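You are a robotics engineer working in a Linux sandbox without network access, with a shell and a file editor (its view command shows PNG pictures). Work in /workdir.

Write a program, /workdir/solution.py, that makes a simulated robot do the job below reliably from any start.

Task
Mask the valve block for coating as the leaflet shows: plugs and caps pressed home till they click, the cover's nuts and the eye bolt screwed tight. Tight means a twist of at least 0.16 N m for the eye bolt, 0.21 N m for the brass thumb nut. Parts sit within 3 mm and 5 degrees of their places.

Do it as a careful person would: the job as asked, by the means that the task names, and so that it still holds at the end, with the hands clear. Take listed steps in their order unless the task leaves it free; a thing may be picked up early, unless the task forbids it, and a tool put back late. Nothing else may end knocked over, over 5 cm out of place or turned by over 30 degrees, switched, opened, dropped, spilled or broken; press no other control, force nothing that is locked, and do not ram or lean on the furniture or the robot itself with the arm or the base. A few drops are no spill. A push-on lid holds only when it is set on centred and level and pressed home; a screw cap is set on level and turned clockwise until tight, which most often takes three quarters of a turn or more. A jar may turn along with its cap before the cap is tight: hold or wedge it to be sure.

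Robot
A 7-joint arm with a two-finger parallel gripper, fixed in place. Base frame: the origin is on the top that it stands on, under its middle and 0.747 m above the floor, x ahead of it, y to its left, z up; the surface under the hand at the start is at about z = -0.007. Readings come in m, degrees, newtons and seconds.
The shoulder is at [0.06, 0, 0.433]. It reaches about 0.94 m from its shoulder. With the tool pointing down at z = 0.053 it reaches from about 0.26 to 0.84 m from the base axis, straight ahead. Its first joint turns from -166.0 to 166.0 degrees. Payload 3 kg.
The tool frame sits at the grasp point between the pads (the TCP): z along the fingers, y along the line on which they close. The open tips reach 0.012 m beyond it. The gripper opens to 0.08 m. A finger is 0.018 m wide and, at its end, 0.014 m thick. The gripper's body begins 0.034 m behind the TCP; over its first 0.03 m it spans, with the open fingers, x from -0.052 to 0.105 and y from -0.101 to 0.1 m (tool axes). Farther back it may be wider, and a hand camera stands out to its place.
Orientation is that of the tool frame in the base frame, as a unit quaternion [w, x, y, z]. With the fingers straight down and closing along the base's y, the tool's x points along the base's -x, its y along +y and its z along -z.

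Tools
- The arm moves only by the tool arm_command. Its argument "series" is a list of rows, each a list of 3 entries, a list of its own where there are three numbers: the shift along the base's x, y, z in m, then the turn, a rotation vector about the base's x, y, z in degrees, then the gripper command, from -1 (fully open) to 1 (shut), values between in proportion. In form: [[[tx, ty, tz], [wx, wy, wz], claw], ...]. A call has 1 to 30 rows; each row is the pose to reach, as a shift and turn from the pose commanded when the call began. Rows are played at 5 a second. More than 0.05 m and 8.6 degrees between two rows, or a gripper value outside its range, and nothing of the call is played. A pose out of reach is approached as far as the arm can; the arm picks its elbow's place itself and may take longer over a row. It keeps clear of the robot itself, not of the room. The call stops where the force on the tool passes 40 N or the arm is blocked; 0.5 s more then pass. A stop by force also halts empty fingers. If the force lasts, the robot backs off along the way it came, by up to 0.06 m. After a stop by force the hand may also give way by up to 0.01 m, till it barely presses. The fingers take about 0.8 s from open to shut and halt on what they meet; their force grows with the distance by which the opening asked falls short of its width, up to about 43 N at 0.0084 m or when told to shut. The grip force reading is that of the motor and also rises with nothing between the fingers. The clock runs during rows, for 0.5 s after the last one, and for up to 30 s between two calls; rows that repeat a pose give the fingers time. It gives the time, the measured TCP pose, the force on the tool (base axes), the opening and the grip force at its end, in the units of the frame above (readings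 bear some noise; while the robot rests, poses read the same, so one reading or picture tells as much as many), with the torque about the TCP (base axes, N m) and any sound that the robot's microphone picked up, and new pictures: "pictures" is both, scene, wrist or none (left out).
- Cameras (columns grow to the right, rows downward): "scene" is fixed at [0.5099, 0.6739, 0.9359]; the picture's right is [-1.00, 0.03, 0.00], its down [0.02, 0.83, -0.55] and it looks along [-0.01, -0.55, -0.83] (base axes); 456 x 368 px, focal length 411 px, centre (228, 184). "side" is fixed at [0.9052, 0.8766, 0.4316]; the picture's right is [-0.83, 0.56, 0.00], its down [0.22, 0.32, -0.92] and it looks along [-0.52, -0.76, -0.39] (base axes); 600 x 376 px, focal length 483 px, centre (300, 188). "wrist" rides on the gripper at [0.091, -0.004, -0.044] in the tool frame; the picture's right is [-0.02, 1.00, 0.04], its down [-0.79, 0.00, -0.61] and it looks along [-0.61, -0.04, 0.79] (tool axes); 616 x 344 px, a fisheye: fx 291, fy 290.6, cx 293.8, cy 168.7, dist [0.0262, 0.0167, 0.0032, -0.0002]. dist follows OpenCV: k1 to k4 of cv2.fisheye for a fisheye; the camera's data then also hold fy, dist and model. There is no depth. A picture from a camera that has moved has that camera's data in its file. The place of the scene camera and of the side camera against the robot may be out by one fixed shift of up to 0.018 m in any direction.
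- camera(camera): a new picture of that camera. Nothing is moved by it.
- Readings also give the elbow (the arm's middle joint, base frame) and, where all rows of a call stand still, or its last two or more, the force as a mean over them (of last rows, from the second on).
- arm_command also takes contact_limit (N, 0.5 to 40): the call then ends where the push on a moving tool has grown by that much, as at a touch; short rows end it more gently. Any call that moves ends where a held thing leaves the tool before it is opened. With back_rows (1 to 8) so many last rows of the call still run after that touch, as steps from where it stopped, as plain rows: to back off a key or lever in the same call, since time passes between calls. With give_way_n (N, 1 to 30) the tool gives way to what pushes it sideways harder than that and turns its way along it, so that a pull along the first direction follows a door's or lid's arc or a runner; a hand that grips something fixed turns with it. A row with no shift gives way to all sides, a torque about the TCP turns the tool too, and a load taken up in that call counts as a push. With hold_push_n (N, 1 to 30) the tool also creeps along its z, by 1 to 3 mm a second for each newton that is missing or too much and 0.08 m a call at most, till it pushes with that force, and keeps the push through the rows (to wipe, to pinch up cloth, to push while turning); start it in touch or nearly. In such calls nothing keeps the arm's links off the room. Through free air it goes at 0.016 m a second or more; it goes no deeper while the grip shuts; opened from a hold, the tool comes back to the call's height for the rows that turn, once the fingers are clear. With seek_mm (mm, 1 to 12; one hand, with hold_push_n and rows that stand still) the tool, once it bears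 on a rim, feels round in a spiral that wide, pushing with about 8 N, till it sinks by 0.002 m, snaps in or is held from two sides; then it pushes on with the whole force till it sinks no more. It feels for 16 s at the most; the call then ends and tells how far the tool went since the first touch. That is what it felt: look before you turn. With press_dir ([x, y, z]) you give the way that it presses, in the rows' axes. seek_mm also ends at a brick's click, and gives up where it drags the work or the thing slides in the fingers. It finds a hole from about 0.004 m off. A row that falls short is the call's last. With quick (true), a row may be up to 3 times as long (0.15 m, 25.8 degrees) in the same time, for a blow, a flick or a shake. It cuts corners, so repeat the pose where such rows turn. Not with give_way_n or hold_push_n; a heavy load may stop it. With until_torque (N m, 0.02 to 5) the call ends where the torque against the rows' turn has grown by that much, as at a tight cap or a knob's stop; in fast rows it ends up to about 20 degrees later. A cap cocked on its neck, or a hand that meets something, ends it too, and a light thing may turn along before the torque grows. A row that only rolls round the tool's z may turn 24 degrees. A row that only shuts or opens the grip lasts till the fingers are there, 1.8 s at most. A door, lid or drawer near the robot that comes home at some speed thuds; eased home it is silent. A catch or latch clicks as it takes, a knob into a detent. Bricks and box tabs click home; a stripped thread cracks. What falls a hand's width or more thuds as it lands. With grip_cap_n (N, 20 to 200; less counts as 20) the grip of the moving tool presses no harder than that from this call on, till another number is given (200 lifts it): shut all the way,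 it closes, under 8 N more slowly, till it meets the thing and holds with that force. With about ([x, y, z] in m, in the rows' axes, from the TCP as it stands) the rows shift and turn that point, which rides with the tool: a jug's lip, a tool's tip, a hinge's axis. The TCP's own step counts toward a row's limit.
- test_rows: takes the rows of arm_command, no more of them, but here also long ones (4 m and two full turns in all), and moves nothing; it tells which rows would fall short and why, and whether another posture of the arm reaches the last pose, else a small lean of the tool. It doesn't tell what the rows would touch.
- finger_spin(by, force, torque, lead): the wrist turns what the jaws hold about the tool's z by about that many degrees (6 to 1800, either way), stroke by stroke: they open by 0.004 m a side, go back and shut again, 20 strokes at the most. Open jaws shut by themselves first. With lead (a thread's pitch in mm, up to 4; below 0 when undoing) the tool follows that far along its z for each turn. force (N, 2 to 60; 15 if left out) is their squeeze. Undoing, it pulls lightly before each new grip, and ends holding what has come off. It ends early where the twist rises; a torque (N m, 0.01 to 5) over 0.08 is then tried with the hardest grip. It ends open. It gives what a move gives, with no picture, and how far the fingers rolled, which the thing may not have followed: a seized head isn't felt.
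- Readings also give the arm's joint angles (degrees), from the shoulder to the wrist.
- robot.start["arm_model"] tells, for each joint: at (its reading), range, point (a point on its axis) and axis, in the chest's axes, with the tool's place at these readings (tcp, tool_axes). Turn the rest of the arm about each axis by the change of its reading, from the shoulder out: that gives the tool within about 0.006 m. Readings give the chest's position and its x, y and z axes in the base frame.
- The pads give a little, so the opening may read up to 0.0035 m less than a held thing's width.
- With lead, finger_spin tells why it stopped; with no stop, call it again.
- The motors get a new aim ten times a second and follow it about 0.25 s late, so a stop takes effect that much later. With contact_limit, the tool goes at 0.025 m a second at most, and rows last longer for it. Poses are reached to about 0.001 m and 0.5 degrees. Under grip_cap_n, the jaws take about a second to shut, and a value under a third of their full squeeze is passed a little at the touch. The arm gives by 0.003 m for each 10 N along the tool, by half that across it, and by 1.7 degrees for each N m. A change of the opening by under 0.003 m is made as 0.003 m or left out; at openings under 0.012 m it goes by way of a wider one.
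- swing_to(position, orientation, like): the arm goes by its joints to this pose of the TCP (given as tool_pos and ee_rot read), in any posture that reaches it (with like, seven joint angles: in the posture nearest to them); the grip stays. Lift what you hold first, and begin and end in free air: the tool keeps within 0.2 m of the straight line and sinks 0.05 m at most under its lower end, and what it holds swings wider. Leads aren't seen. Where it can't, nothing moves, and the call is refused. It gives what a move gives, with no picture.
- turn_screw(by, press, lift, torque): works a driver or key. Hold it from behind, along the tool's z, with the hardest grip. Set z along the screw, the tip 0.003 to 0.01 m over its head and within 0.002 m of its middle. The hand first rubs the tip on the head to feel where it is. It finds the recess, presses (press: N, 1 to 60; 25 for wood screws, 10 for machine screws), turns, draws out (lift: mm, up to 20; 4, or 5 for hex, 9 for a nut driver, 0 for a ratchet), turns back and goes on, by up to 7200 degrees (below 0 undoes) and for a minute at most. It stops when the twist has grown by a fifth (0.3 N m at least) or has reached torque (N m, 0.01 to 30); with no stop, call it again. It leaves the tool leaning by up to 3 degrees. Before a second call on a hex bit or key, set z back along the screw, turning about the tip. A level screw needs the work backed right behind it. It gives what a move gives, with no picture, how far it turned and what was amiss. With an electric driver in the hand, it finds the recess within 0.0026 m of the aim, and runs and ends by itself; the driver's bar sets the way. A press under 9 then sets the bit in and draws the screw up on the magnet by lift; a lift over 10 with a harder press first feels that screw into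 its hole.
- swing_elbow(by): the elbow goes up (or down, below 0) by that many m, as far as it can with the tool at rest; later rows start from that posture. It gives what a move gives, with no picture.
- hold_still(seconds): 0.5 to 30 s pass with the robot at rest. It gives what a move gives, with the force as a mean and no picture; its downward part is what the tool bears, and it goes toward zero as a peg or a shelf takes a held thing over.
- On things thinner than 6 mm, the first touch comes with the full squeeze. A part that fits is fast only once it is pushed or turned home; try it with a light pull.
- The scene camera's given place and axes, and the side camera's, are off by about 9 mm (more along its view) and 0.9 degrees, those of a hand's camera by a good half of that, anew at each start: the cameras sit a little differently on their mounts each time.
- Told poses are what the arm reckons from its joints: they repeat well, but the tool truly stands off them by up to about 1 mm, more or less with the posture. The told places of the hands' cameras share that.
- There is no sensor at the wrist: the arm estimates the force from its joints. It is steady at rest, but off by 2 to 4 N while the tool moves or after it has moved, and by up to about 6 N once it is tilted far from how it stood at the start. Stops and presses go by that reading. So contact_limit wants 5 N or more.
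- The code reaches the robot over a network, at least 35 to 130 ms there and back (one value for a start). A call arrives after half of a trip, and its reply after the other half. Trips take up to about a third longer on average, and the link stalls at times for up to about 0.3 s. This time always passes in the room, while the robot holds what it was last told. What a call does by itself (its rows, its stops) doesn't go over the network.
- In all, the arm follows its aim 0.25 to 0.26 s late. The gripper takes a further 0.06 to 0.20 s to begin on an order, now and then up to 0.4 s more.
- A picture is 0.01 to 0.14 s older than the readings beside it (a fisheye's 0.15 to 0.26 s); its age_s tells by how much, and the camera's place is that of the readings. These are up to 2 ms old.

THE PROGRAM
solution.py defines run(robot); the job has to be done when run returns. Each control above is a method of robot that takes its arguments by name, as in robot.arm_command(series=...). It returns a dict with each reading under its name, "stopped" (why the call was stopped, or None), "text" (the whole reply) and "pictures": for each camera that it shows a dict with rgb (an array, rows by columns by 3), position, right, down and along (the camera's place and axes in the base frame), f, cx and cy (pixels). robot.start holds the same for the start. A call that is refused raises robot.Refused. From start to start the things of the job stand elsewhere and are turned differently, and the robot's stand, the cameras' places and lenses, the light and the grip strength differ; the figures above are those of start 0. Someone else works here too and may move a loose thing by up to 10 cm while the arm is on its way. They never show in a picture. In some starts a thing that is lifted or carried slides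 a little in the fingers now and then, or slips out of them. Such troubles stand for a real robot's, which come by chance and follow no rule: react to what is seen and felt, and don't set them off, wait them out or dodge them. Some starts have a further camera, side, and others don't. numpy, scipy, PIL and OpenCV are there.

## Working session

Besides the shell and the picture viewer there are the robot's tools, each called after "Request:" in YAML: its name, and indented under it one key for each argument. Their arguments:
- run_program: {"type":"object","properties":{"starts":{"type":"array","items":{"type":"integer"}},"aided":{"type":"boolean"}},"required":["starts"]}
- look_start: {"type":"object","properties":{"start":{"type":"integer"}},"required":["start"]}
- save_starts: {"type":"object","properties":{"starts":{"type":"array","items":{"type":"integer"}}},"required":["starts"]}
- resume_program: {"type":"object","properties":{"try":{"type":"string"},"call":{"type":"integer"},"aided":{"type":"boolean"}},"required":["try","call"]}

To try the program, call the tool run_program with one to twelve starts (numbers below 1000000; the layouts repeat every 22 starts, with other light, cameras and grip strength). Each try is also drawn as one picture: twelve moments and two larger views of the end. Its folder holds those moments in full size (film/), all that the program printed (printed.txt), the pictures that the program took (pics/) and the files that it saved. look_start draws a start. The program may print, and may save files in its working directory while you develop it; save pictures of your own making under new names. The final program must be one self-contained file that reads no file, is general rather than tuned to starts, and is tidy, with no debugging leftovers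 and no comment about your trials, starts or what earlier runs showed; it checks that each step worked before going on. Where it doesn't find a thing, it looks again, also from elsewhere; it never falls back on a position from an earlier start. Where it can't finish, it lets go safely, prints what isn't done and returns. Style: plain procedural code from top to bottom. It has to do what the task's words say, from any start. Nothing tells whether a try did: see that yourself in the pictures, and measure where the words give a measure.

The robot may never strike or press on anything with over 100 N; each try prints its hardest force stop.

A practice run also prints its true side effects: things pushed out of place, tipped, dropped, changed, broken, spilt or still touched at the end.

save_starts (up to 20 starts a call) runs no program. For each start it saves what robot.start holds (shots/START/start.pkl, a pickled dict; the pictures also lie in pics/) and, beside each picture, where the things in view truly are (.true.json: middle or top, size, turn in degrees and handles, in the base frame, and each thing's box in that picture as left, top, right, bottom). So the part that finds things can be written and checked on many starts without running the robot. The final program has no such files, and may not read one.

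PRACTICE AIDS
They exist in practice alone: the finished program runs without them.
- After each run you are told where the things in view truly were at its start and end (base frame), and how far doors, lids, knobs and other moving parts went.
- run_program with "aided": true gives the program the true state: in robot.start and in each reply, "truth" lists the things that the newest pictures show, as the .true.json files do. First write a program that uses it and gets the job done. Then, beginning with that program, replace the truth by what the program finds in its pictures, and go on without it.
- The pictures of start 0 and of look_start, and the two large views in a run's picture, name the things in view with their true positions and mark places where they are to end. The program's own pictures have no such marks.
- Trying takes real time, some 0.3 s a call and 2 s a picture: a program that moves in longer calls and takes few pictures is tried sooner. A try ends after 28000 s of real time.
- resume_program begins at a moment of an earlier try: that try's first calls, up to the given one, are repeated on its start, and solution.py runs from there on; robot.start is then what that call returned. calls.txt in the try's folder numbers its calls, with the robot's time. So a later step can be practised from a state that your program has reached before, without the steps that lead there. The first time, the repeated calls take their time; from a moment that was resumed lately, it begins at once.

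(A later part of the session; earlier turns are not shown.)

```bash
cd /workdir && cat src/h_*.py src/i_*.py src/j_*.py
```

```text
# ---------------------------------------------------------------- the parts

def lathe(*rings):
    """A convex round piece from its rings, each as radius and height in mm."""
    return np.vstack([circle(radius, 24) + UP * height for radius, height in rings]) / 1000


def plug(colour, tip, stem, flange, lying):
    pieces = [lathe((tip, 0), (stem - 0.4, 3), (stem, 12)), lathe((flange, 12), (flange, 15)),
              lathe((5.5, 15), (5.5, 33))]
    return Record(colour=colour, pieces=pieces, tilts=lying + (0, 180))


def ring_pieces(radius, thickness, height):
    section = circle(thickness, 10) + [radius, 0, 0]
    return [(np.vstack([section @ turn('y', a), section @ turn('y', a + 20)]) + UP * height) / 1000
            for a in range(0, 360, 20)]


# A part's frame has z along its axis as fitted, from its lowest point. It can rest at the given
# tilts of that axis from the upright; it then leans about its x.
KINDS = {
    'red': plug('red', 6.5, 9.3, 12.5, (90, 111, 72)),
    'blue': plug('blue', 4.2, 6.5, 9.5, (102.5, 72)),
    'green': plug('green', 2.2, 4.4, 7.5, (96, 72)),
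    'cap': Record(colour='yellow', tilts=(90, 0, 180), pieces=[lathe((7.7, 0), (7.7, 23.3), (6, 25))]),
    'nut': Record(colour='yellow', tilts=(0, 90, 180),
                  pieces=[lathe((8, 0), (8, 5)), lathe((12.6, 5), (12.6, 17))]),
    'eye bolt': Record(colour='grey', tilts=(101,), pieces=[
        lathe((3.4, 0), (3.4, 12)), lathe((9.5, 12), (9.5, 16)), *ring_pieces(12.3, 4.2, 32.5)]),
    'cover': Record(colour='grey', tilts=(0,),
                    pieces=[box_skin(box(pose(), (-0.022, -0.05, 0), (0.022, 0.05, 0.013)), 0.02)]),
}
HUES = {'red': (1.0, -0.2), 'blue': (-0.42, 0.47), 'green': (-0.54, -0.47), 'yellow': (0.28, -1.08),
        'grey': (0.04, 0.01)}
# The areas in square mm that the parts may show to a camera. From afar, a nut passes for a cap.
AREAS = {'red': (280, 1400), 'blue': (120, 900), 'green': (110, 900), 'cap': (130, 1300),
         'eye bolt': (300, 1600), 'cover': (2200, 6500)}
SURROUND = np.vstack([circle(0.06), circle(0.08)])


def shape(job, kind):
    return [job.size * piece for piece in KINDS[kind].pieces]


def height_of(job, kind):
    return np.vstack(shape(job, kind))[:, 2].max()


def is_fitted(job, part):
    return part.seat is not None and part.seat not in job.seats


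def part_boxes(job, part):
    if part.T is None:
        reach = 0.056 if part.kind == 'cover' else 0.028 if part.kind == 'eye bolt' else 0.017
        return [box(pose(at=part.at), (-reach, -reach, -0.01), (reach, reach, 0.018))]
    pieces = shape(job, part.kind)
    pieces = pieces[:2] + [np.vstack(pieces[2:])] if len(pieces) > 3 else pieces
    return [box(part.T, piece.min(0), piece.max(0)) for piece in pieces]


def hue_of(log):
    """Red and blue against green."""
    return log[..., ::2] - log[..., 1:2]


def colour_share(job, hue, colour, ground):
    """About 1 where a hue is that colour's, and 0 or less where it is the ground's or another part's."""
    own = np.array(job.hues[colour])
    others = [ground] + [other for name, other in job.hues.items() if name != colour]
    return np.min([(hue - other) @ (own - other) / length(own - other) ** 2 for other in others], 0)


def learn_ground(job, views):
    """The hues of the bench and of the block in this light."""
    rim = to_base(job.block, circle(1, 60) * [0.19, 0.12, 0] - UP * BLOCK[2])
    top = to_base(job.block, circle(1, 30) * [0.06, 0.05, 0])
    for name, points in (('bench', rim), ('grey', top)):
        seen = [hue_of(sample(view.log, project(view, points)))[sample(view.free, project(view, points)) > 0.99]
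                for view in views]
        job.hues[name] = np.median(np.vstack(seen), 0)


def floor_under(job, point):
    """The height of the face that a thing at this point would lie on."""
    for solid in (block_body(job), job.holder):
        if solid and np.all(np.abs(to_local(solid.T, point)[:2]) < solid.half[:2]):
            return solid.T[2, 3] + solid.half[2]
    return job.bench


def on_block(job, point):
    return bool(np.all(np.abs(to_local(job.block, point)[:2]) < job.size * BLOCK[:2] / 2))


def covered_by(job, view, parts):
    """The pixels that parts cover, with a margin of about 2 mm."""
    margin = 0.002 * np.vstack([circle(1, 6), UP, -UP])[:, None]
    return outline_mask(view, [(to_base(part.T, piece[::2]) + margin).reshape(-1, 3)
                               for part in parts for piece in shape(job, part.kind)
                               if angle_between(view.T[:3, 2], part.at - view.T[:3, 3]) < 70], 1)


def spot_parts(job, view, free):
    """Patches of the parts' colours and sizes in a view: (kind, middle, hue)."""
    hue, found = hue_of(view.log), []
    masks = {colour: colour_share(job, hue, colour, job.hues['bench']) > 0.5 for colour in HUES}
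    coloured = masks['red'] | masks['blue'] | masks['green'] | masks['yellow']
    masks['grey'] = grown(grown(masks['grey'] & ~grown(coloured, 2), 2), -2)
    block = hidden_by(view, [block_body(job), *block_fittings(job)], 2)
    ground = (length(hue - job.hues['bench']) < 0.17) | block | hidden_by(view, [job.holder], 2)
    inner = grown(np.pad(free[1:-1, 1:-1], 1), -1)
    free = free & ~covered_by(job, view, [part for part in job.parts if part.seat])
    for colour, mask in masks.items():
        mask = mask & free & ~block if colour == 'grey' else mask & free
        count, labels, stats, middles = cv2.connectedComponentsWithStats(mask.astype(np.uint8))
        cut = np.bincount(labels[~inner], minlength=count)
        compact = length(stats[:, 2:4]) ** 2 < 9 * stats[:, 4]
        for i in np.flatnonzero((stats[:, 4] > 20) & (cut < 4) & compact):
            for level in (job.block[2, 3], job.holder.T[2, 3] + job.holder.half[2], job.bench):
                at = on_level(view, middles[i], level + 0.01)
                if floor_under(job, at) >= level - 1e-6:
                    break
            area = stats[i, 4] * (1000 * length(view.T[:3, 3] - at) / view.focal[0] / job.size) ** 2
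            kinds = [kind for kind, (least, most) in AREAS.items()
                     if KINDS[kind].colour == colour and least < area < most]
            if kinds and well_seen(view, at):
                around = sample(np.float32(np.dstack([ground & free, free])), project(view, at + SURROUND))
                if around[:, 0].sum() > 0.6 * around[:, 1].sum():
                    found.append((kinds[0], at, np.median(hue[labels == i], 0)))
    return found


def well_seen(view, point):
    sight = view.T[:3, 3] - point
    return length(sight) < 0.72 and angle_between(sight, UP) < 58 and length(point[:2]) < 1.02


def update_parts(job, view):
    """Notes where a view shows loose parts, and forgets those that it shows to be gone."""
    free = (view.free > 0.5) & ~hidden_by(view, [job.leaflet, *STAND[:3]], 3)
    unseen = [part for part in job.parts if not part.seat]
    for kind, at, hue in spot_parts(job, view, free):
        alike = [part for part in unseen if length((part.at - at)[:2]) < 0.022
                 and (part.kind == kind or (part.kind, kind) == ('nut', 'cap'))]
        if alike:
            part = min(alike, key=lambda other: length(other.at - at))
            unseen = [other for other in unseen if other is not part]
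            if part.T is None or length((part.at - at)[:2]) > 0.012:
                part.at, part.T = (part.at + at) / 2, None
            part.trust = min(part.trust + 1, 4)
        else:
            job.parts.append(Record(kind=kind, at=at, T=None, hue=hue, trust=1, seat=None,
                                    misses=0, failures=0, turned=0))
    screens = [block_body(job), job.holder]
    for part in unseen:
        reach = 0.06 if part.kind == 'cover' else 0.03
        whole = sample(np.float32(free), project(view, part.at + circle(reach, 12))).min() > 0.99
        if whole and well_seen(view, part.at) and in_sight(view.T[:3, 3], part.at, screens):
            part.trust -= 1
    job.parts = [part for part in job.parts if part.trust > 0]


# ---------------------------------------------------------------- a part's pose from its outline

def close_up(view, middle, reach, half=110):
    """The part of a view around a point, as a camera without distortion would take it."""
    sight = middle - view.T[:3, 3]
    crop = Record(T=pose(turn_onto(view.T[:3, 2], sight) @ view.T[:3, :3], view.T[:3, 3]), fisheye=None,
                  focal=np.full(2, half * length(sight) / reach), centre=np.full(2, half - 0.5))
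    pixels = np.stack(np.meshgrid(np.arange(2 * half), np.arange(2 * half)), -1)
    source = project(view, view.T[:3, 3] + rays(crop, pixels))
    crop.rgb, crop.log = sample(view.rgb, source), sample(view.log, source)
    crop.free = sample(view.free, source) > 0.99
    return crop


def part_crop(job, view, kind, middle):
    """A close-up with a vote for each pixel: 1 where it shows such a part, -1 where it does not."""
    colour = KINDS[kind].colour
    crop = close_up(view, middle, {'cover': 0.085, 'eye bolt': 0.045}.get(kind, 0.033))
    for solid in (block_body(job), job.holder):
        sides = np.trunc(np.clip(to_local(solid.T, [middle, view.T[:3, 3]]) / solid.half, -1, 1))
        if sides[0].any() and (colour == 'grey' or not np.any(sides[0] * sides[1] > 0)):
            crop.free &= ~hidden_by(crop, [solid], 2)
    crop.free &= ~covered_by(job, crop, [part for part in job.parts if is_fitted(job, part) and part.kind != 'cover'])
    hue = hue_of(crop.log)
    if crop.free.mean() < 0.1:
        share = np.zeros(crop.free.shape)
    elif colour == 'grey':
        share = grey_share(job, crop, kind)
    else:
        share = colour_share(job, hue, colour, job.hues['bench'])
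        share /= np.clip(np.percentile(share[crop.free], 97), 0.8, 2)
    crop.votes = np.float32(np.clip((share - 0.42) * 6, -1, 1) * crop.free)
    return crop


def grey_share(job, crop, kind):
    """How much each pixel differs from the ground around it, towards grey or, for metal, in light."""
    hue, light = hue_of(crop.log), crop.log.mean(-1)
    ground = np.median(hue[crop.free], 0)
    share = colour_share(job, hue, 'grey', ground)
    share /= np.clip(np.percentile(share[crop.free], 97 if kind == 'eye bolt' else 92), 0.6, 2)
    if kind == 'eye bolt':
        share += 0.5 * np.clip(light - np.median(light[crop.free]), -1, 0.6)
    return share


def silhouette(crop, pieces, T):
    local = to_local(crop.T, to_base(T, np.vstack(pieces)))
    pixels = np.round(16 * (crop.centre + crop.focal * local[:, :2] / local[:, 2:])).astype(np.int32)
    mask = np.zeros(crop.free.shape, np.uint8)
    for corners in np.split(pixels, np.cumsum([len(piece) for piece in pieces])[:-1]):
        cv2.fillConvexPoly(mask, cv2.convexHull(corners), 1, shift=4)
    return mask


def overlap(crops, pieces, T):
    """How well the outline at a pose agrees with the votes, from 0 to 1."""
    common, joint = 0, 1.0
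    for crop in crops:
        mask = silhouette(crop, pieces, T)
        yes, no = np.array(cv2.mean(crop.split_votes, mask)[:2]) * cv2.countNonZero(mask)
        common, joint = common + yes, joint + crop.all_for + no
    return common / joint


def keep_patch(crop, middle):
    """Drops the votes for all but the large patch nearest to a point; gives that patch's middle pixel."""
    count, labels, stats, middles = cv2.connectedComponentsWithStats(np.uint8(grown(crop.votes > 0, 3)))
    away = length(middles - project(crop, middle))
    best = np.argmax(np.r_[0.1, stats[1:, 4] / (1 + (away[1:] / 40) ** 2)])
    crop.votes[(labels != best) & (crop.votes > 0)] = 0
    crop.split_votes = np.dstack([np.maximum(crop.votes, 0), np.maximum(-crop.votes, 0)])
    crop.all_for = crop.split_votes[..., 0].sum()
    return middles[best]


def resting_pose(job, kind, x, y, yaw, tilt, floor):
    """The pose of a part that rests on a floor with its middle over x, y."""
    R = turn('z', yaw) @ turn('x', tilt)
    middle = R[:, 2] * height_of(job, kind) / 2
    return pose(R, (x - middle[0], y - middle[1], floor - (np.vstack(shape(job, kind)) @ R[2]).min()))


def middle_of(job, kind, T):
    return to_base(T, UP * height_of(job, kind) / 2)


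def fit_resting(job, views, kind, near):
    """The ways in which a part may rest near a point, or stand in an open seat: a list of (overlap, pose)."""
    pieces, floor = shape(job, kind), floor_under(job, near)
    crops = [part_crop(job, view, kind, near) for view in views]
    pixels = [keep_patch(crop, near) for crop in crops]
    seen = on_level(crops[0], pixels[0], floor + 0.009)
    starts = []
    for tilt in KINDS[kind].tilts:
        span = 180 if kind == 'cover' else 360 if tilt % 180 else 1
        trials = []
        for yaw in range(0, span, 10):
            T = resting_pose(job, kind, seen[0], seen[1], yaw, tilt, floor)
            rows, columns = np.nonzero(silhouette(crops[0], pieces, T))
            if len(rows):
                x, y, _ = 2 * seen - on_level(crops[0], [columns.mean(), rows.mean()], seen[2])
                trials.append((overlap(crops, pieces, resting_pose(job, kind, x, y, yaw, tilt, floor)), x, y, yaw, tilt))
        trials.sort(reverse=True)
        starts += trials[:1] + [trial for trial in trials if abs(wrapped(trial[3] - trials[0][3])) > 120][:1]
    fits = []
    for _, x, y, yaw, tilt in sorted(starts, reverse=True)[:4]:
        found, score = polish(lambda p: overlap(crops, pieces, resting_pose(job, kind, *p, tilt, floor)),
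                              [x, y, yaw], [0.001, 0.001, 5], 90)
        fits.append((score, resting_pose(job, kind, *found, tilt, floor)))
    for seat in job.seats:
        T = seat_pose(job, seat)
        if seat.kind == kind and length((T[:3, 3] - near)[:2]) < 0.015:
            showing = [np.maximum(piece, [-1, -1, job.block[2, 3] - T[2, 3]]) for piece in pieces]
            fits.append((overlap(crops, showing, T) + 0.04, T))
    return fits or [(0, pose(at=near))]


def outline_match(crop, mask):
    """The share of a mask's outline along which a close-up shows an edge."""
    my, mx = np.gradient(blurred(np.float32(mask), 1))
    rim = (np.hypot(mx, my) > 0.2) & crop.free
    nx, ny = unit(np.c_[mx[rim], my[rim]]).T[..., None]
    gy, gx = (slope[rim] for slope in np.gradient(blurred(crop.log, 1.5), axis=(0, 1)))
    across, along = length(gx * nx + gy * ny) ** 2, length(gx * ny - gy * nx) ** 2
    return np.sum(across / (across + 3 * along + 0.03 ** 2)) / (len(across) + 10)


def refit(job, view, kind, placed, steps):
    """The best overlap and its three values p, for a part that is at about placed(p = 0).
    The overlap is None where most of the part is hidden."""
    middle, pieces = middle_of(job, kind, placed(np.zeros(3))), shape(job, kind)
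    crop = part_crop(job, view, kind, middle)
    if np.mean(crop.free[silhouette(crop, pieces, placed(np.zeros(3))) > 0]) < 0.5:
        return None, np.zeros(3)
    keep_patch(crop, middle)
    found, score = polish(lambda p: overlap([crop], pieces, placed(p)), np.zeros(3), steps, 90)
    return score, found


# ---------------------------------------------------------------- getting to know the bench

def new_job(robot):
    start = robot.start
    job = Record(robot=robot, limits=np.array(start['arm_model']['range'], float), claw=-1.0,
                 camera_fix=pose(), calibrated=False, bench=-0.005, size=1.0, hues=dict(HUES),
                 block=None, leaflet=None, holder=None, parts=[], seats=list_seats(), filled=set(), failed_postures=[],
                 held=None, in_hand=None, clicked=False, deadline=3600, chance=np.random.default_rng(0))
    take_readings(job, start)
    job.aim, job.mount = job.tool, inverse(job.tool) @ make_view(start['pictures']['wrist']).told
    scene = make_view(start['pictures']['scene'])
    job.middle = turn('z', bearing(on_level(scene, scene.centre, job.bench))) @ [0.45, 0, job.bench]
    job.room = ConvexHull([(-0.08, 0), (-0.08, 0.09), (0.06, 0), (0.06, 0.09)])
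    extend_room(job, [circle(0.1) + job.middle, circle(0.05) + job.tool[:3, 3]])
    return job


def locate_block(job):
    """Looks over the bench from high up until the block is seen."""
    best = 0.35
    for side, far in ((0, 1), (25, 1.1), (-25, 1.1), (0, 1.4), (55, 1), (-55, 1)):
        spot = turn('z', side) @ job.middle * [far, far, 1]
        score, block, size = find_block(look_at(job, spot, 0.48), spot + UP * BLOCK[2], 0.42)
        if score > best:
            best, job.block, job.size = score, block, size
        if best > 0.7:
            break
    if job.block is None:
        raise Trouble('the valve block is not to be seen')
    job.middle = to_base(job.block, (0, -0.08, 0))
    extend_room(job, to_base(job.block, circle(1) * [0.22, 0.2, 0] + [0, -0.08, 0]))


def overview(job, x, y, side=(0, 0, 1), distance=0.46):
    """A look from high up at a place on the bench, given in the block's frame."""
    spot = to_base(job.block, (x, y, -BLOCK[2]))
    spot[:2] *= max(1, 0.33 / length(spot[:2]))
    return look_at(job, spot, distance, job.block[:3, :3] @ side)


def measure_block(job, views):
    """Looks closely at the block from several sides, to fix its place and the camera's seat."""
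    views = list(views)
    facing = bearing(job.block[:3, 3])
    for turned, side in ((75, (0, 0, 1)), (60, (0.4, 0.5, 1)), (0, (0.7, 0, 1)), (0, (-0.4, 0, 1)),
                         (-60, (0.4, -0.5, 1)), (-75, (0, 0, 1))):
        view = look_at(job, to_base(job.block, (0.03, 0, 0)), 0.19, turn('z', facing) @ side, facing + turned)
        view.holes, view.pixels = sight_holes(job, view, 0.008, job.block)
        views.append(view)
        calibrate(job, views)
    for view in views:
        view.holes, view.pixels = sight_holes(job, view, 0.002, job.block)
    if calibrate(job, views) > 0.6 or sum(len(view.holes) for view in views[-6:]) < 20:
        raise Trouble('the holes of the block do not fit its pattern')
    job.calibrated = True
    return views


def look_over_block(job, distance=0.21, side=UP):
    across = bearing(job.block[:, 1])
    facing = bearing(job.block[:, 3]) + wrapped(across - bearing(job.block[:, 3]), 180)
    return look_at(job, to_base(job.block, (0.025, 0, 0)), distance, job.block[:3, :3] @ side, facing)


def set_lookout(job):
    """Notes a pose above the block and where the holes appear from it. In later looks from
    the same pose, the small errors of arm and camera drop out."""
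    view = look_over_block(job)
    numbers, pixels = sight_holes(job, view, 0.002, job.block)
    job.lookout = Record(T=job.aim, q=job.q, places=job.size * HOLE_PLACES)
    job.lookout.places[numbers] = to_local(job.block, on_level(view, pixels, job.block[2, 3]))


def block_by_holes(job, view, guess, search):
    """The block's pose from the empty holes in one view, or None if they are too few or disagree."""
    numbers, pixels = sight_holes(job, view, search, guess)
    known, seen = job.lookout.places[numbers], on_level(view, pixels, guess[2, 3])
    while len(known) > 1 and np.ptp(known[:, 0]) > 0.07:
        a, b = known - known.mean(0), seen - seen.mean(0)
        R = turn('z', bearing([np.sum(a * b), np.cross(a, b)[:, 2].sum()]))
        misfits = length(a @ R.T - b)
        if misfits.max() < 0.0007:
            return pose(R, seen.mean(0) - R @ known.mean(0))
        known, seen = known[misfits < misfits.max()], seen[misfits < misfits.max()]
    return None


def check_block(job):
    """Looks whether the block has slid, with all that is in it, and whether anything lies on it."""
    travel(job, job.lookout.T, job.lookout.q)
    view = look(job)
    block = block_by_holes(job, view, job.block, 0.004)
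    for place in ((0.3,), (0.25, (0, -0.3, 1)), (0.22, (0.3, 0, 1)), (0.4,)):
        if block is None:
            view = look_over_block(job, *place)
            block = block_by_holes(job, view, find_block(view, job.block[:3, 3], 0.3, job.filled)[1], 0.008)
    if block is None:
        raise Trouble('the holes of the block are not to be seen')
    slide, change = length((block - job.block)[:3, 3]), block @ inverse(job.block)
    job.block = block
    for part in job.parts:
        if part.seat:
            part.T, part.at = change @ part.T, to_base(change, part.at)
    update_parts(job, view)
    if slide > 0.02:
        set_lookout(job)


def survey(job):
    """Finds the block, the leaflet, the holder and the parts."""
    locate_block(job)
    views = [overview(job, *place) for place in (
        (-0.3, -0.08), (-0.12, 0.12, (0, -0.35, 1)), (0, -0.12), (0.12, 0.12, (0, -0.35, 1)),
        (0.33, 0.03), (0.25, -0.15))]
    for view in views:
        score, block, _ = find_block(view, job.block[:3, 3], 0.2)
        same = score > 0.3 and length((block - job.block)[:3, 3]) < 0.04
        view.holes, view.pixels = sight_holes(job, view, 0.008, block) if same else ([], np.zeros((0, 2)))
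    calibrate(job, views)
    for x in (-0.25, 0.25, 0):
        score, leaflet = find_leaflet(job, views)
        if score > 0.33:
            break
        views.append(overview(job, x, 0.2, (0, -0.5, 1), 0.55))
    else:
        raise Trouble('the leaflet is not to be seen')
    job.leaflet = leaflet
    for place in ((0.25, -0.05, (-0.3, -0.3, 1)), (0, -0.2), (-0.25, -0.1)):
        score, job.holder = find_holder(job, views)
        if score > 0.45:
            break
        views.append(overview(job, *place))
    views = measure_block(job, views)
    job.holder = find_holder(job, views[:-6])[1]
    learn_ground(job, views)
    for view in views:
        blank_hand(view, job.mount @ job.camera_fix, FULL_OPENING, 8)
        update_parts(job, view)
    known = np.vstack([part.at for part in job.parts if part.trust > 1] + [box_skin(block_body(job), 1)])
    job.worktop = ConvexHull(known[:, :2])
    extend_room(job, known)
    set_lookout(job)
```

```bash
cd /workdir && cat src/k_*.py src/l_*.py
```

```text
# ---------------------------------------------------------------- choosing grasps

HOVER = 0.04
PLAY = 0.016


def grip_width(job, kind):
    return job.size * {'cap': 0.0154, 'nut': 0.0265, 'eye bolt': 0.034, 'cover': 0.044}.get(kind, 0.011)


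def tilt_of(T):
    return angle_between(T[:3, 2], UP)


def grasp(job, kind, slant, spin=0):
    """The tool's pose in a part's frame: the fingers come in at `slant` to its axis and close across it,
    with the camera on the side of the part's lower end."""
    ahead = TIP * np.cos(np.radians(slant)) + 0.009 * abs(np.sin(np.radians(slant)))
    height = {'cap': 0.008 + ahead, 'nut': 0.003 + ahead, 'cover': 0.002 + ahead,
              'eye bolt': job.size * 0.0325 + 0.002}.get(kind, job.size * 0.015 + 0.0015 + ahead)
    return pose(turn('z', spin - 90) @ turn('y', 180 - slant), UP * height)


def off_floor(job, T, opening):
    """A grasp, raised if the fingertips would meet the face below."""
    tips = to_base(T, [(x, y, TIP) for x in (-0.009, 0.009) for y in (-0.014 - opening / 2, 0.014 + opening / 2)])
    return shifted(T, UP * max(floor_under(job, T[:3, 3]) + 0.001 - tips[:, 2].min(), 0))


def from_overhead(job, part, poses, opening, costs=0):
    """Yields those of the poses that the hand can sink into from above, the roomiest and easiest first."""
    poses, solids = np.reshape(poses, (-1, 4, 4)), obstacles(job, part)
    openings, gaps = np.zeros(len(poses)) + opening, np.zeros(len(poses))
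    for i in np.unique(postures(job, poses)[0]):
        gaps[i] = hand_clearance(job, poses[i], openings[i], solids)
    usable = np.flatnonzero(gaps > 0.0008)
    for way in reachable(job, poses[usable], (costs + 0.002 / np.maximum(gaps, 1e-4))[usable]):
        way.index = usable[way.index]
        way.opening, way.above = openings[way.index], shifted(way.T, UP * HOVER)
        way.q = nearest_posture(job, way.above, way.q)
        if way.q is not None and all(hand_clearance(job, shifted(way.T, UP * rise), way.opening, solids) > 0.001
                                     for rise in (HOVER / 2, HOVER)):
            yield way


def first(ways):
    return next(ways, None)


def seat_pose(job, seat):
    return job.block @ pose(at=job.size * seat.at)


def way_to_seat(job, part, seat, in_hand):
    """The best tool pose that has a part in its seat, when it is held like that, or None."""
    spins = np.arange(0, 360, 180 if part.kind == 'cover' else 10)
    poses = seat_pose(job, seat) @ pose(turn('z', spins)) @ inverse(in_hand)
    return first(from_overhead(job, part, poses, grip_width(job, part.kind) + PLAY / 2))


def needs_turning(kind, T):
    """Whether a part has to be turned over on the bench first. Caps and nuts are fitted from upright."""
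    return tilt_of(T) > (20 if kind in ('cap', 'nut') else 150)


def opening_for(job, kind, T):
    return grip_width(job, kind) + PLAY + 0.01 * (tilt_of(T) > 150)


def turning_grasps(job, kind, T):
    """Grasps that slant so far that the hand can tip a part towards upright, and their costs."""
    lying, found = tilt_of(T) < 150, []
    at = to_base(T, UP * (0.0175 if lying else 0.008))
    for pitch, cost in ((-52, 0), (-45, 0.3), (30, 0), (23, 0.5)):
        for heading in [90 * np.sign(pitch)] if lying else range(0, 360, 30):
            tool = pose(tool_turn(bearing(T[:, 0]) + heading, pitch), at)
            found.append((inverse(T) @ off_floor(job, tool, opening_for(job, kind, T)), cost))
    return found


def fitting_grasps(job, part, T, seat):
    """The grasps (in its frame) by which a part that lies at T could go to its seat, or be turned
    over if it needs that, and their costs."""
    tilt, opening, found = tilt_of(T), opening_for(job, part.kind, T), []
    if needs_turning(part.kind, T):
        return turning_grasps(job, part.kind, T)
    if tilt < 20:
        spins = range(0, 360, 180 if part.kind in ('cover', 'eye bolt') else 30)
        for slant in (0, -20, 20, -40):
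            way = way_to_seat(job, part, seat, inverse(grasp(job, part.kind, slant)))
            found += [(grasp(job, part.kind, slant, spin), way.cost + abs(slant) / 10) for spin in spins if way]
    else:
        for pitch in (35, 42, 48, 53):
            held = grasp(job, part.kind, tilt - pitch)
            held[1, 3] = (off_floor(job, T @ held, opening) - T @ held)[2, 3] / T[2, 1]
            way = way_to_seat(job, part, seat, inverse(held))
            found += [(held, way.cost)] if way else []
    return found


def way_to_fit(job, part, seat):
    """The best way to take a part by one of its fitting grasps, or None."""
    grasps = fitting_grasps(job, part, part.T, seat)
    return first(from_overhead(job, part, [part.T @ held for held, _ in grasps],
                               opening_for(job, part.kind, part.T), np.array([cost for _, cost in grasps])))


def way_to_shift(job, part):
    """The best way to take a part just to lay it elsewhere. Grips askew or off its middle are a last resort."""
    lying = 20 < tilt_of(part.T) < 150
    corners = to_base(part.T, np.vstack(shape(job, part.kind)))
    handle = to_base(part.T, UP * job.size * (0.0325 if part.kind == 'eye bolt' else 0.026))
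    square = (0, 180) if lying or part.kind == 'cover' else range(0, 360, 15)
    pitches = (-53, -45, -30, -15, 0, 10, 20, 30)
    aside = 0.03 if part.kind == 'cover' else 0.005
    for skews, offsets in ((square, [0]), (range(0, 360, 15), [0, -aside, aside])):
        poses, openings, costs = [], [], []
        for skew, pitch, offset, lean in product(skews, pitches, offsets, (0, -10, 10)):
            heading = bearing(part.T[:, 0]) - 90 + skew
            R = tool_turn(heading, pitch, lean)
            by_handle = skew in square and part.kind not in ('cap', 'nut', 'cover') and tilt_of(part.T) < 150
            at = (handle if by_handle else part.at) + offset * turn('z', heading)[:, 0]
            opening = 2 * np.abs((corners - at) @ R[:, 1]).max() + 0.008
            if opening < FULL_OPENING:
                askew = 0 if skew in square else min(abs(wrapped(skew, 180)), 15 + abs(wrapped(skew, 90)))
                poses.append(off_floor(job, pose(R, at), opening))
                openings.append(opening)
                costs.append(abs(pitch) / 60 + (abs(lean) + askew) / 15 + abs(offset / aside) / 2)
        way = first(from_overhead(job, part, poses, np.array(openings), np.array(costs)))
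        if way:
            return way
    raise Trouble(f'the hand cannot get at the {part.kind}')


def righted(job):
    """The tool's turn that has the held part as nearly upright as the bench allows."""
    turns = tool_turn(0, np.arange(-60, 45))
    load = np.vstack([to_base(job.in_hand, np.vstack(shape(job, job.held.kind))), FINGER_SKIN])
    turns = turns[(turns[:, 2] @ HAND_SKIN.T).min(1) > (turns[:, 2] @ load.T).min(1) + 0.005]
    return turns[np.argmax(turns[:, 2] @ job.in_hand[:3, 2])]


def free_spots(job, part):
    """Places on the bench with room around them, the handiest first."""
    grid = level_grid(np.r_[job.middle[:2], job.bench], 0.42, 0.02).reshape(-1, 3)
    gaps = [box_distance(solid, grid + UP * rise) for solid in obstacles(job, part) for rise in (0.01, 0.08)]
    gap = np.min(gaps + [depth_inside(job.worktop, grid) + 0.045], 0)
    cost = 0.1 / np.maximum(gap, 1e-3) + ((length(grid[:, :2]) - 0.52) / 0.22) ** 2
    spots = []
    for i in np.argsort(cost):
        if gap[i] > height_of(job, part.kind) and len(spots) < 18 and all(length(grid[i] - spot) > 0.05 for spot in spots):
            spots.append(grid[i])
    return spots


def way_to_lay(job, seat=None):
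    """Where to lay the held part down; if a seat is given, so that it can be fitted from there."""
    part, opening = job.held, job.opening + PLAY
    load = to_base(job.in_hand, np.vstack(shape(job, part.kind)))
    height = 0.0005 - (np.vstack([load, finger_skin(opening)]) @ job.rest_turn[2]).min()
    turns, spots = turn('z', np.arange(0, 360, 20)) @ job.rest_turn, free_spots(job, part)
    lays = [pose(turns, spot + UP * height) for spot in spots]
    grasps = fitting_grasps(job, part, lays[0][0] @ job.in_hand, seat)[:4] if seat and lays else []
    for k in range(0, len(lays) if grasps else 0, 3):
        some = np.vstack(lays[k:k + 3])
        picks = [T @ job.in_hand @ held for T in some for held, _ in grasps]
        costs = np.tile([cost for _, cost in grasps], len(some))
        for pick in from_overhead(job, part, picks, opening, costs):
            way = first(from_overhead(job, part, some[pick.index // len(grasps)], opening))
            if way:
                return way
    for poses in lays:
        way = first(from_overhead(job, part, poses, opening))
        if way:
            return way
    raise Trouble('there is no free place on the bench')


# ---------------------------------------------------------------- finding a part

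def is_good_fit(kind, score):
    return score > {'eye bolt': 0.55, 'nut': 0.62}.get(kind, 0.75)


def likeliest(job, views, kinds, near):
    """The best fit among the given kinds, with some favour for a kind's usual tilt: (overlap, pose, kind)."""
    fits = [(score, T, kind) for kind in kinds for score, T in fit_resting(job, views, kind, near)]
    return max(fits, key=lambda fit: fit[0] + 0.03 * (abs(tilt_of(fit[1]) - KINDS[fit[2]].tilts[0]) < 1))


def mouth_darkness(job, view, T, end):
    """How much darker than its rim the middle of a cap's end is."""
    light = [sample(view.log, project(view, to_base(T, job.size * circle(radius) + UP * end)))[:, :2].mean(-1)
             for radius in (0.002, 0.0055)]
    return np.median(light[1]) - np.median(light[0])


def with_mouth_found(job, view, T):
    """A cap's pose, turned end for end if the view shows that its mouth is at the other end."""
    top = height_of(job, 'cap')
    top_is_seen = to_local(T, view.T[:3, 3])[2] > top / 2
    mouth_is_seen = mouth_darkness(job, view, T, top * top_is_seen) > 0.15
    return T @ pose(turn('y', 180), UP * top) if top_is_seen == mouth_is_seen else T


def by_its_holes(job, view, kind, T):
    """The pose of an upright nut or cover, refined by the holes in its top; None where none is seen."""
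    radius, places = (0.0045, (-0.0347, 0.0347)) if kind == 'cover' else (0.0037, (0,))
    expected = [to_base(T, (0, job.size * y, height_of(job, kind))) for y in places]
    pairs = [(at, measure_hole(view, at, job.size * radius, 0.004)) for at in expected]
    pairs = np.array([pair for pair in pairs if pair[1] is not None])
    if len(pairs) == 0:
        return None
    before, after = pairs.mean(0)
    yaw = np.diff([bearing(line) for line in pairs[-1] - pairs[0]])[0]
    return pose(turn('z', yaw), after) @ pose(at=-before) @ T


def has_holes_up(kind, T):
    return kind in ('nut', 'cover') and tilt_of(T) < 20


def inspect(job, part):
    """Looks closely at a part, from above and then from one end, to learn what it is and how it lies."""
    distance = 0.2 if part.kind == 'cover' else 0.15
    part.T = part.seat = None
    views = [look_at(job, part.at, distance)]
    update_parts(job, views[0])
    score, T, kind = likeliest(job, views, ('cap', 'nut') if part.kind == 'cap' else [part.kind], part.at)
    if is_good_fit(kind, score + 0.05) and kind != 'cover':
        along = unit(T[:3, 2] * [1, 1, 0] + 0.01 * part.at)
        at = middle_of(job, kind, T)
        views.append(look_at(job, at, 0.13, [UP + 1.2 * along, UP - 1.2 * along]))
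        score, T, kind = likeliest(job, views, [kind], at)
    if not is_good_fit(kind, score):
        raise Trouble(f'no {part.kind} is to be made out where one was seen')
    if kind == 'cap':
        T = with_mouth_found(job, views[1], T)
    refined = by_its_holes(job, views[0], kind, T) if has_holes_up(kind, T) else None
    part.kind, part.T = kind, T if refined is None else refined
    part.at, part.trust, part.misses = middle_of(job, kind, part.T), 4, 0
    part.seat = first(seat for seat in job.seats if np.allclose(seat_pose(job, seat), T))
    extend_room(job, part.at)
    if part not in job.parts:
        job.parts.append(part)


def candidates(job, kind):
    """The parts not yet fitted that may be of a kind, the most promising first."""
    parts = [part for part in job.parts if not is_fitted(job, part)
             and (part.kind == kind or (part.kind, kind, part.T is None) == ('cap', 'nut', True))]
    return sorted(parts, key=lambda part: (part.misses // 2, not on_block(job, part.at), not part.seat,
                                           part.misses + part.failures, part.trust < 2, length(part.at - job.middle)))


def search(job, kind):
    """Looks over the bench until a further part of a kind turns up."""
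    known = candidates(job, kind)
    x, y, _ = to_local(job.block, job.tool[:3, 3])
    places = [(x, y, UP, 0.3), (x, y)] + sorted(
        [(a, b) for a in (-0.3, -0.1, 0.1, 0.3, 0.5) for b in (-0.25, -0.05, 0.12)],
        key=lambda place: np.hypot(place[0] - x, place[1] - y))
    for place in places:
        try:
            update_parts(job, overview(job, *place))
        except Trouble:
            continue
        if any(part not in known for part in candidates(job, kind)):
            return


def find_part(job, kind):
    """A part of a kind that stands in an open seat, or else a loose one, inspected."""
    for searches in range(4):
        if searches:
            search(job, kind)
        for _ in range(12):
            part = first(part for part in candidates(job, kind) if part.misses < 2 + searches)
            if part is None:
                break
            try:
                inspect(job, part)
            except Trouble:
                part.misses += 1
            if part.T is not None and part.kind == kind:
                return part
    raise Trouble(f'no {kind} is to be found that can be fitted')
```

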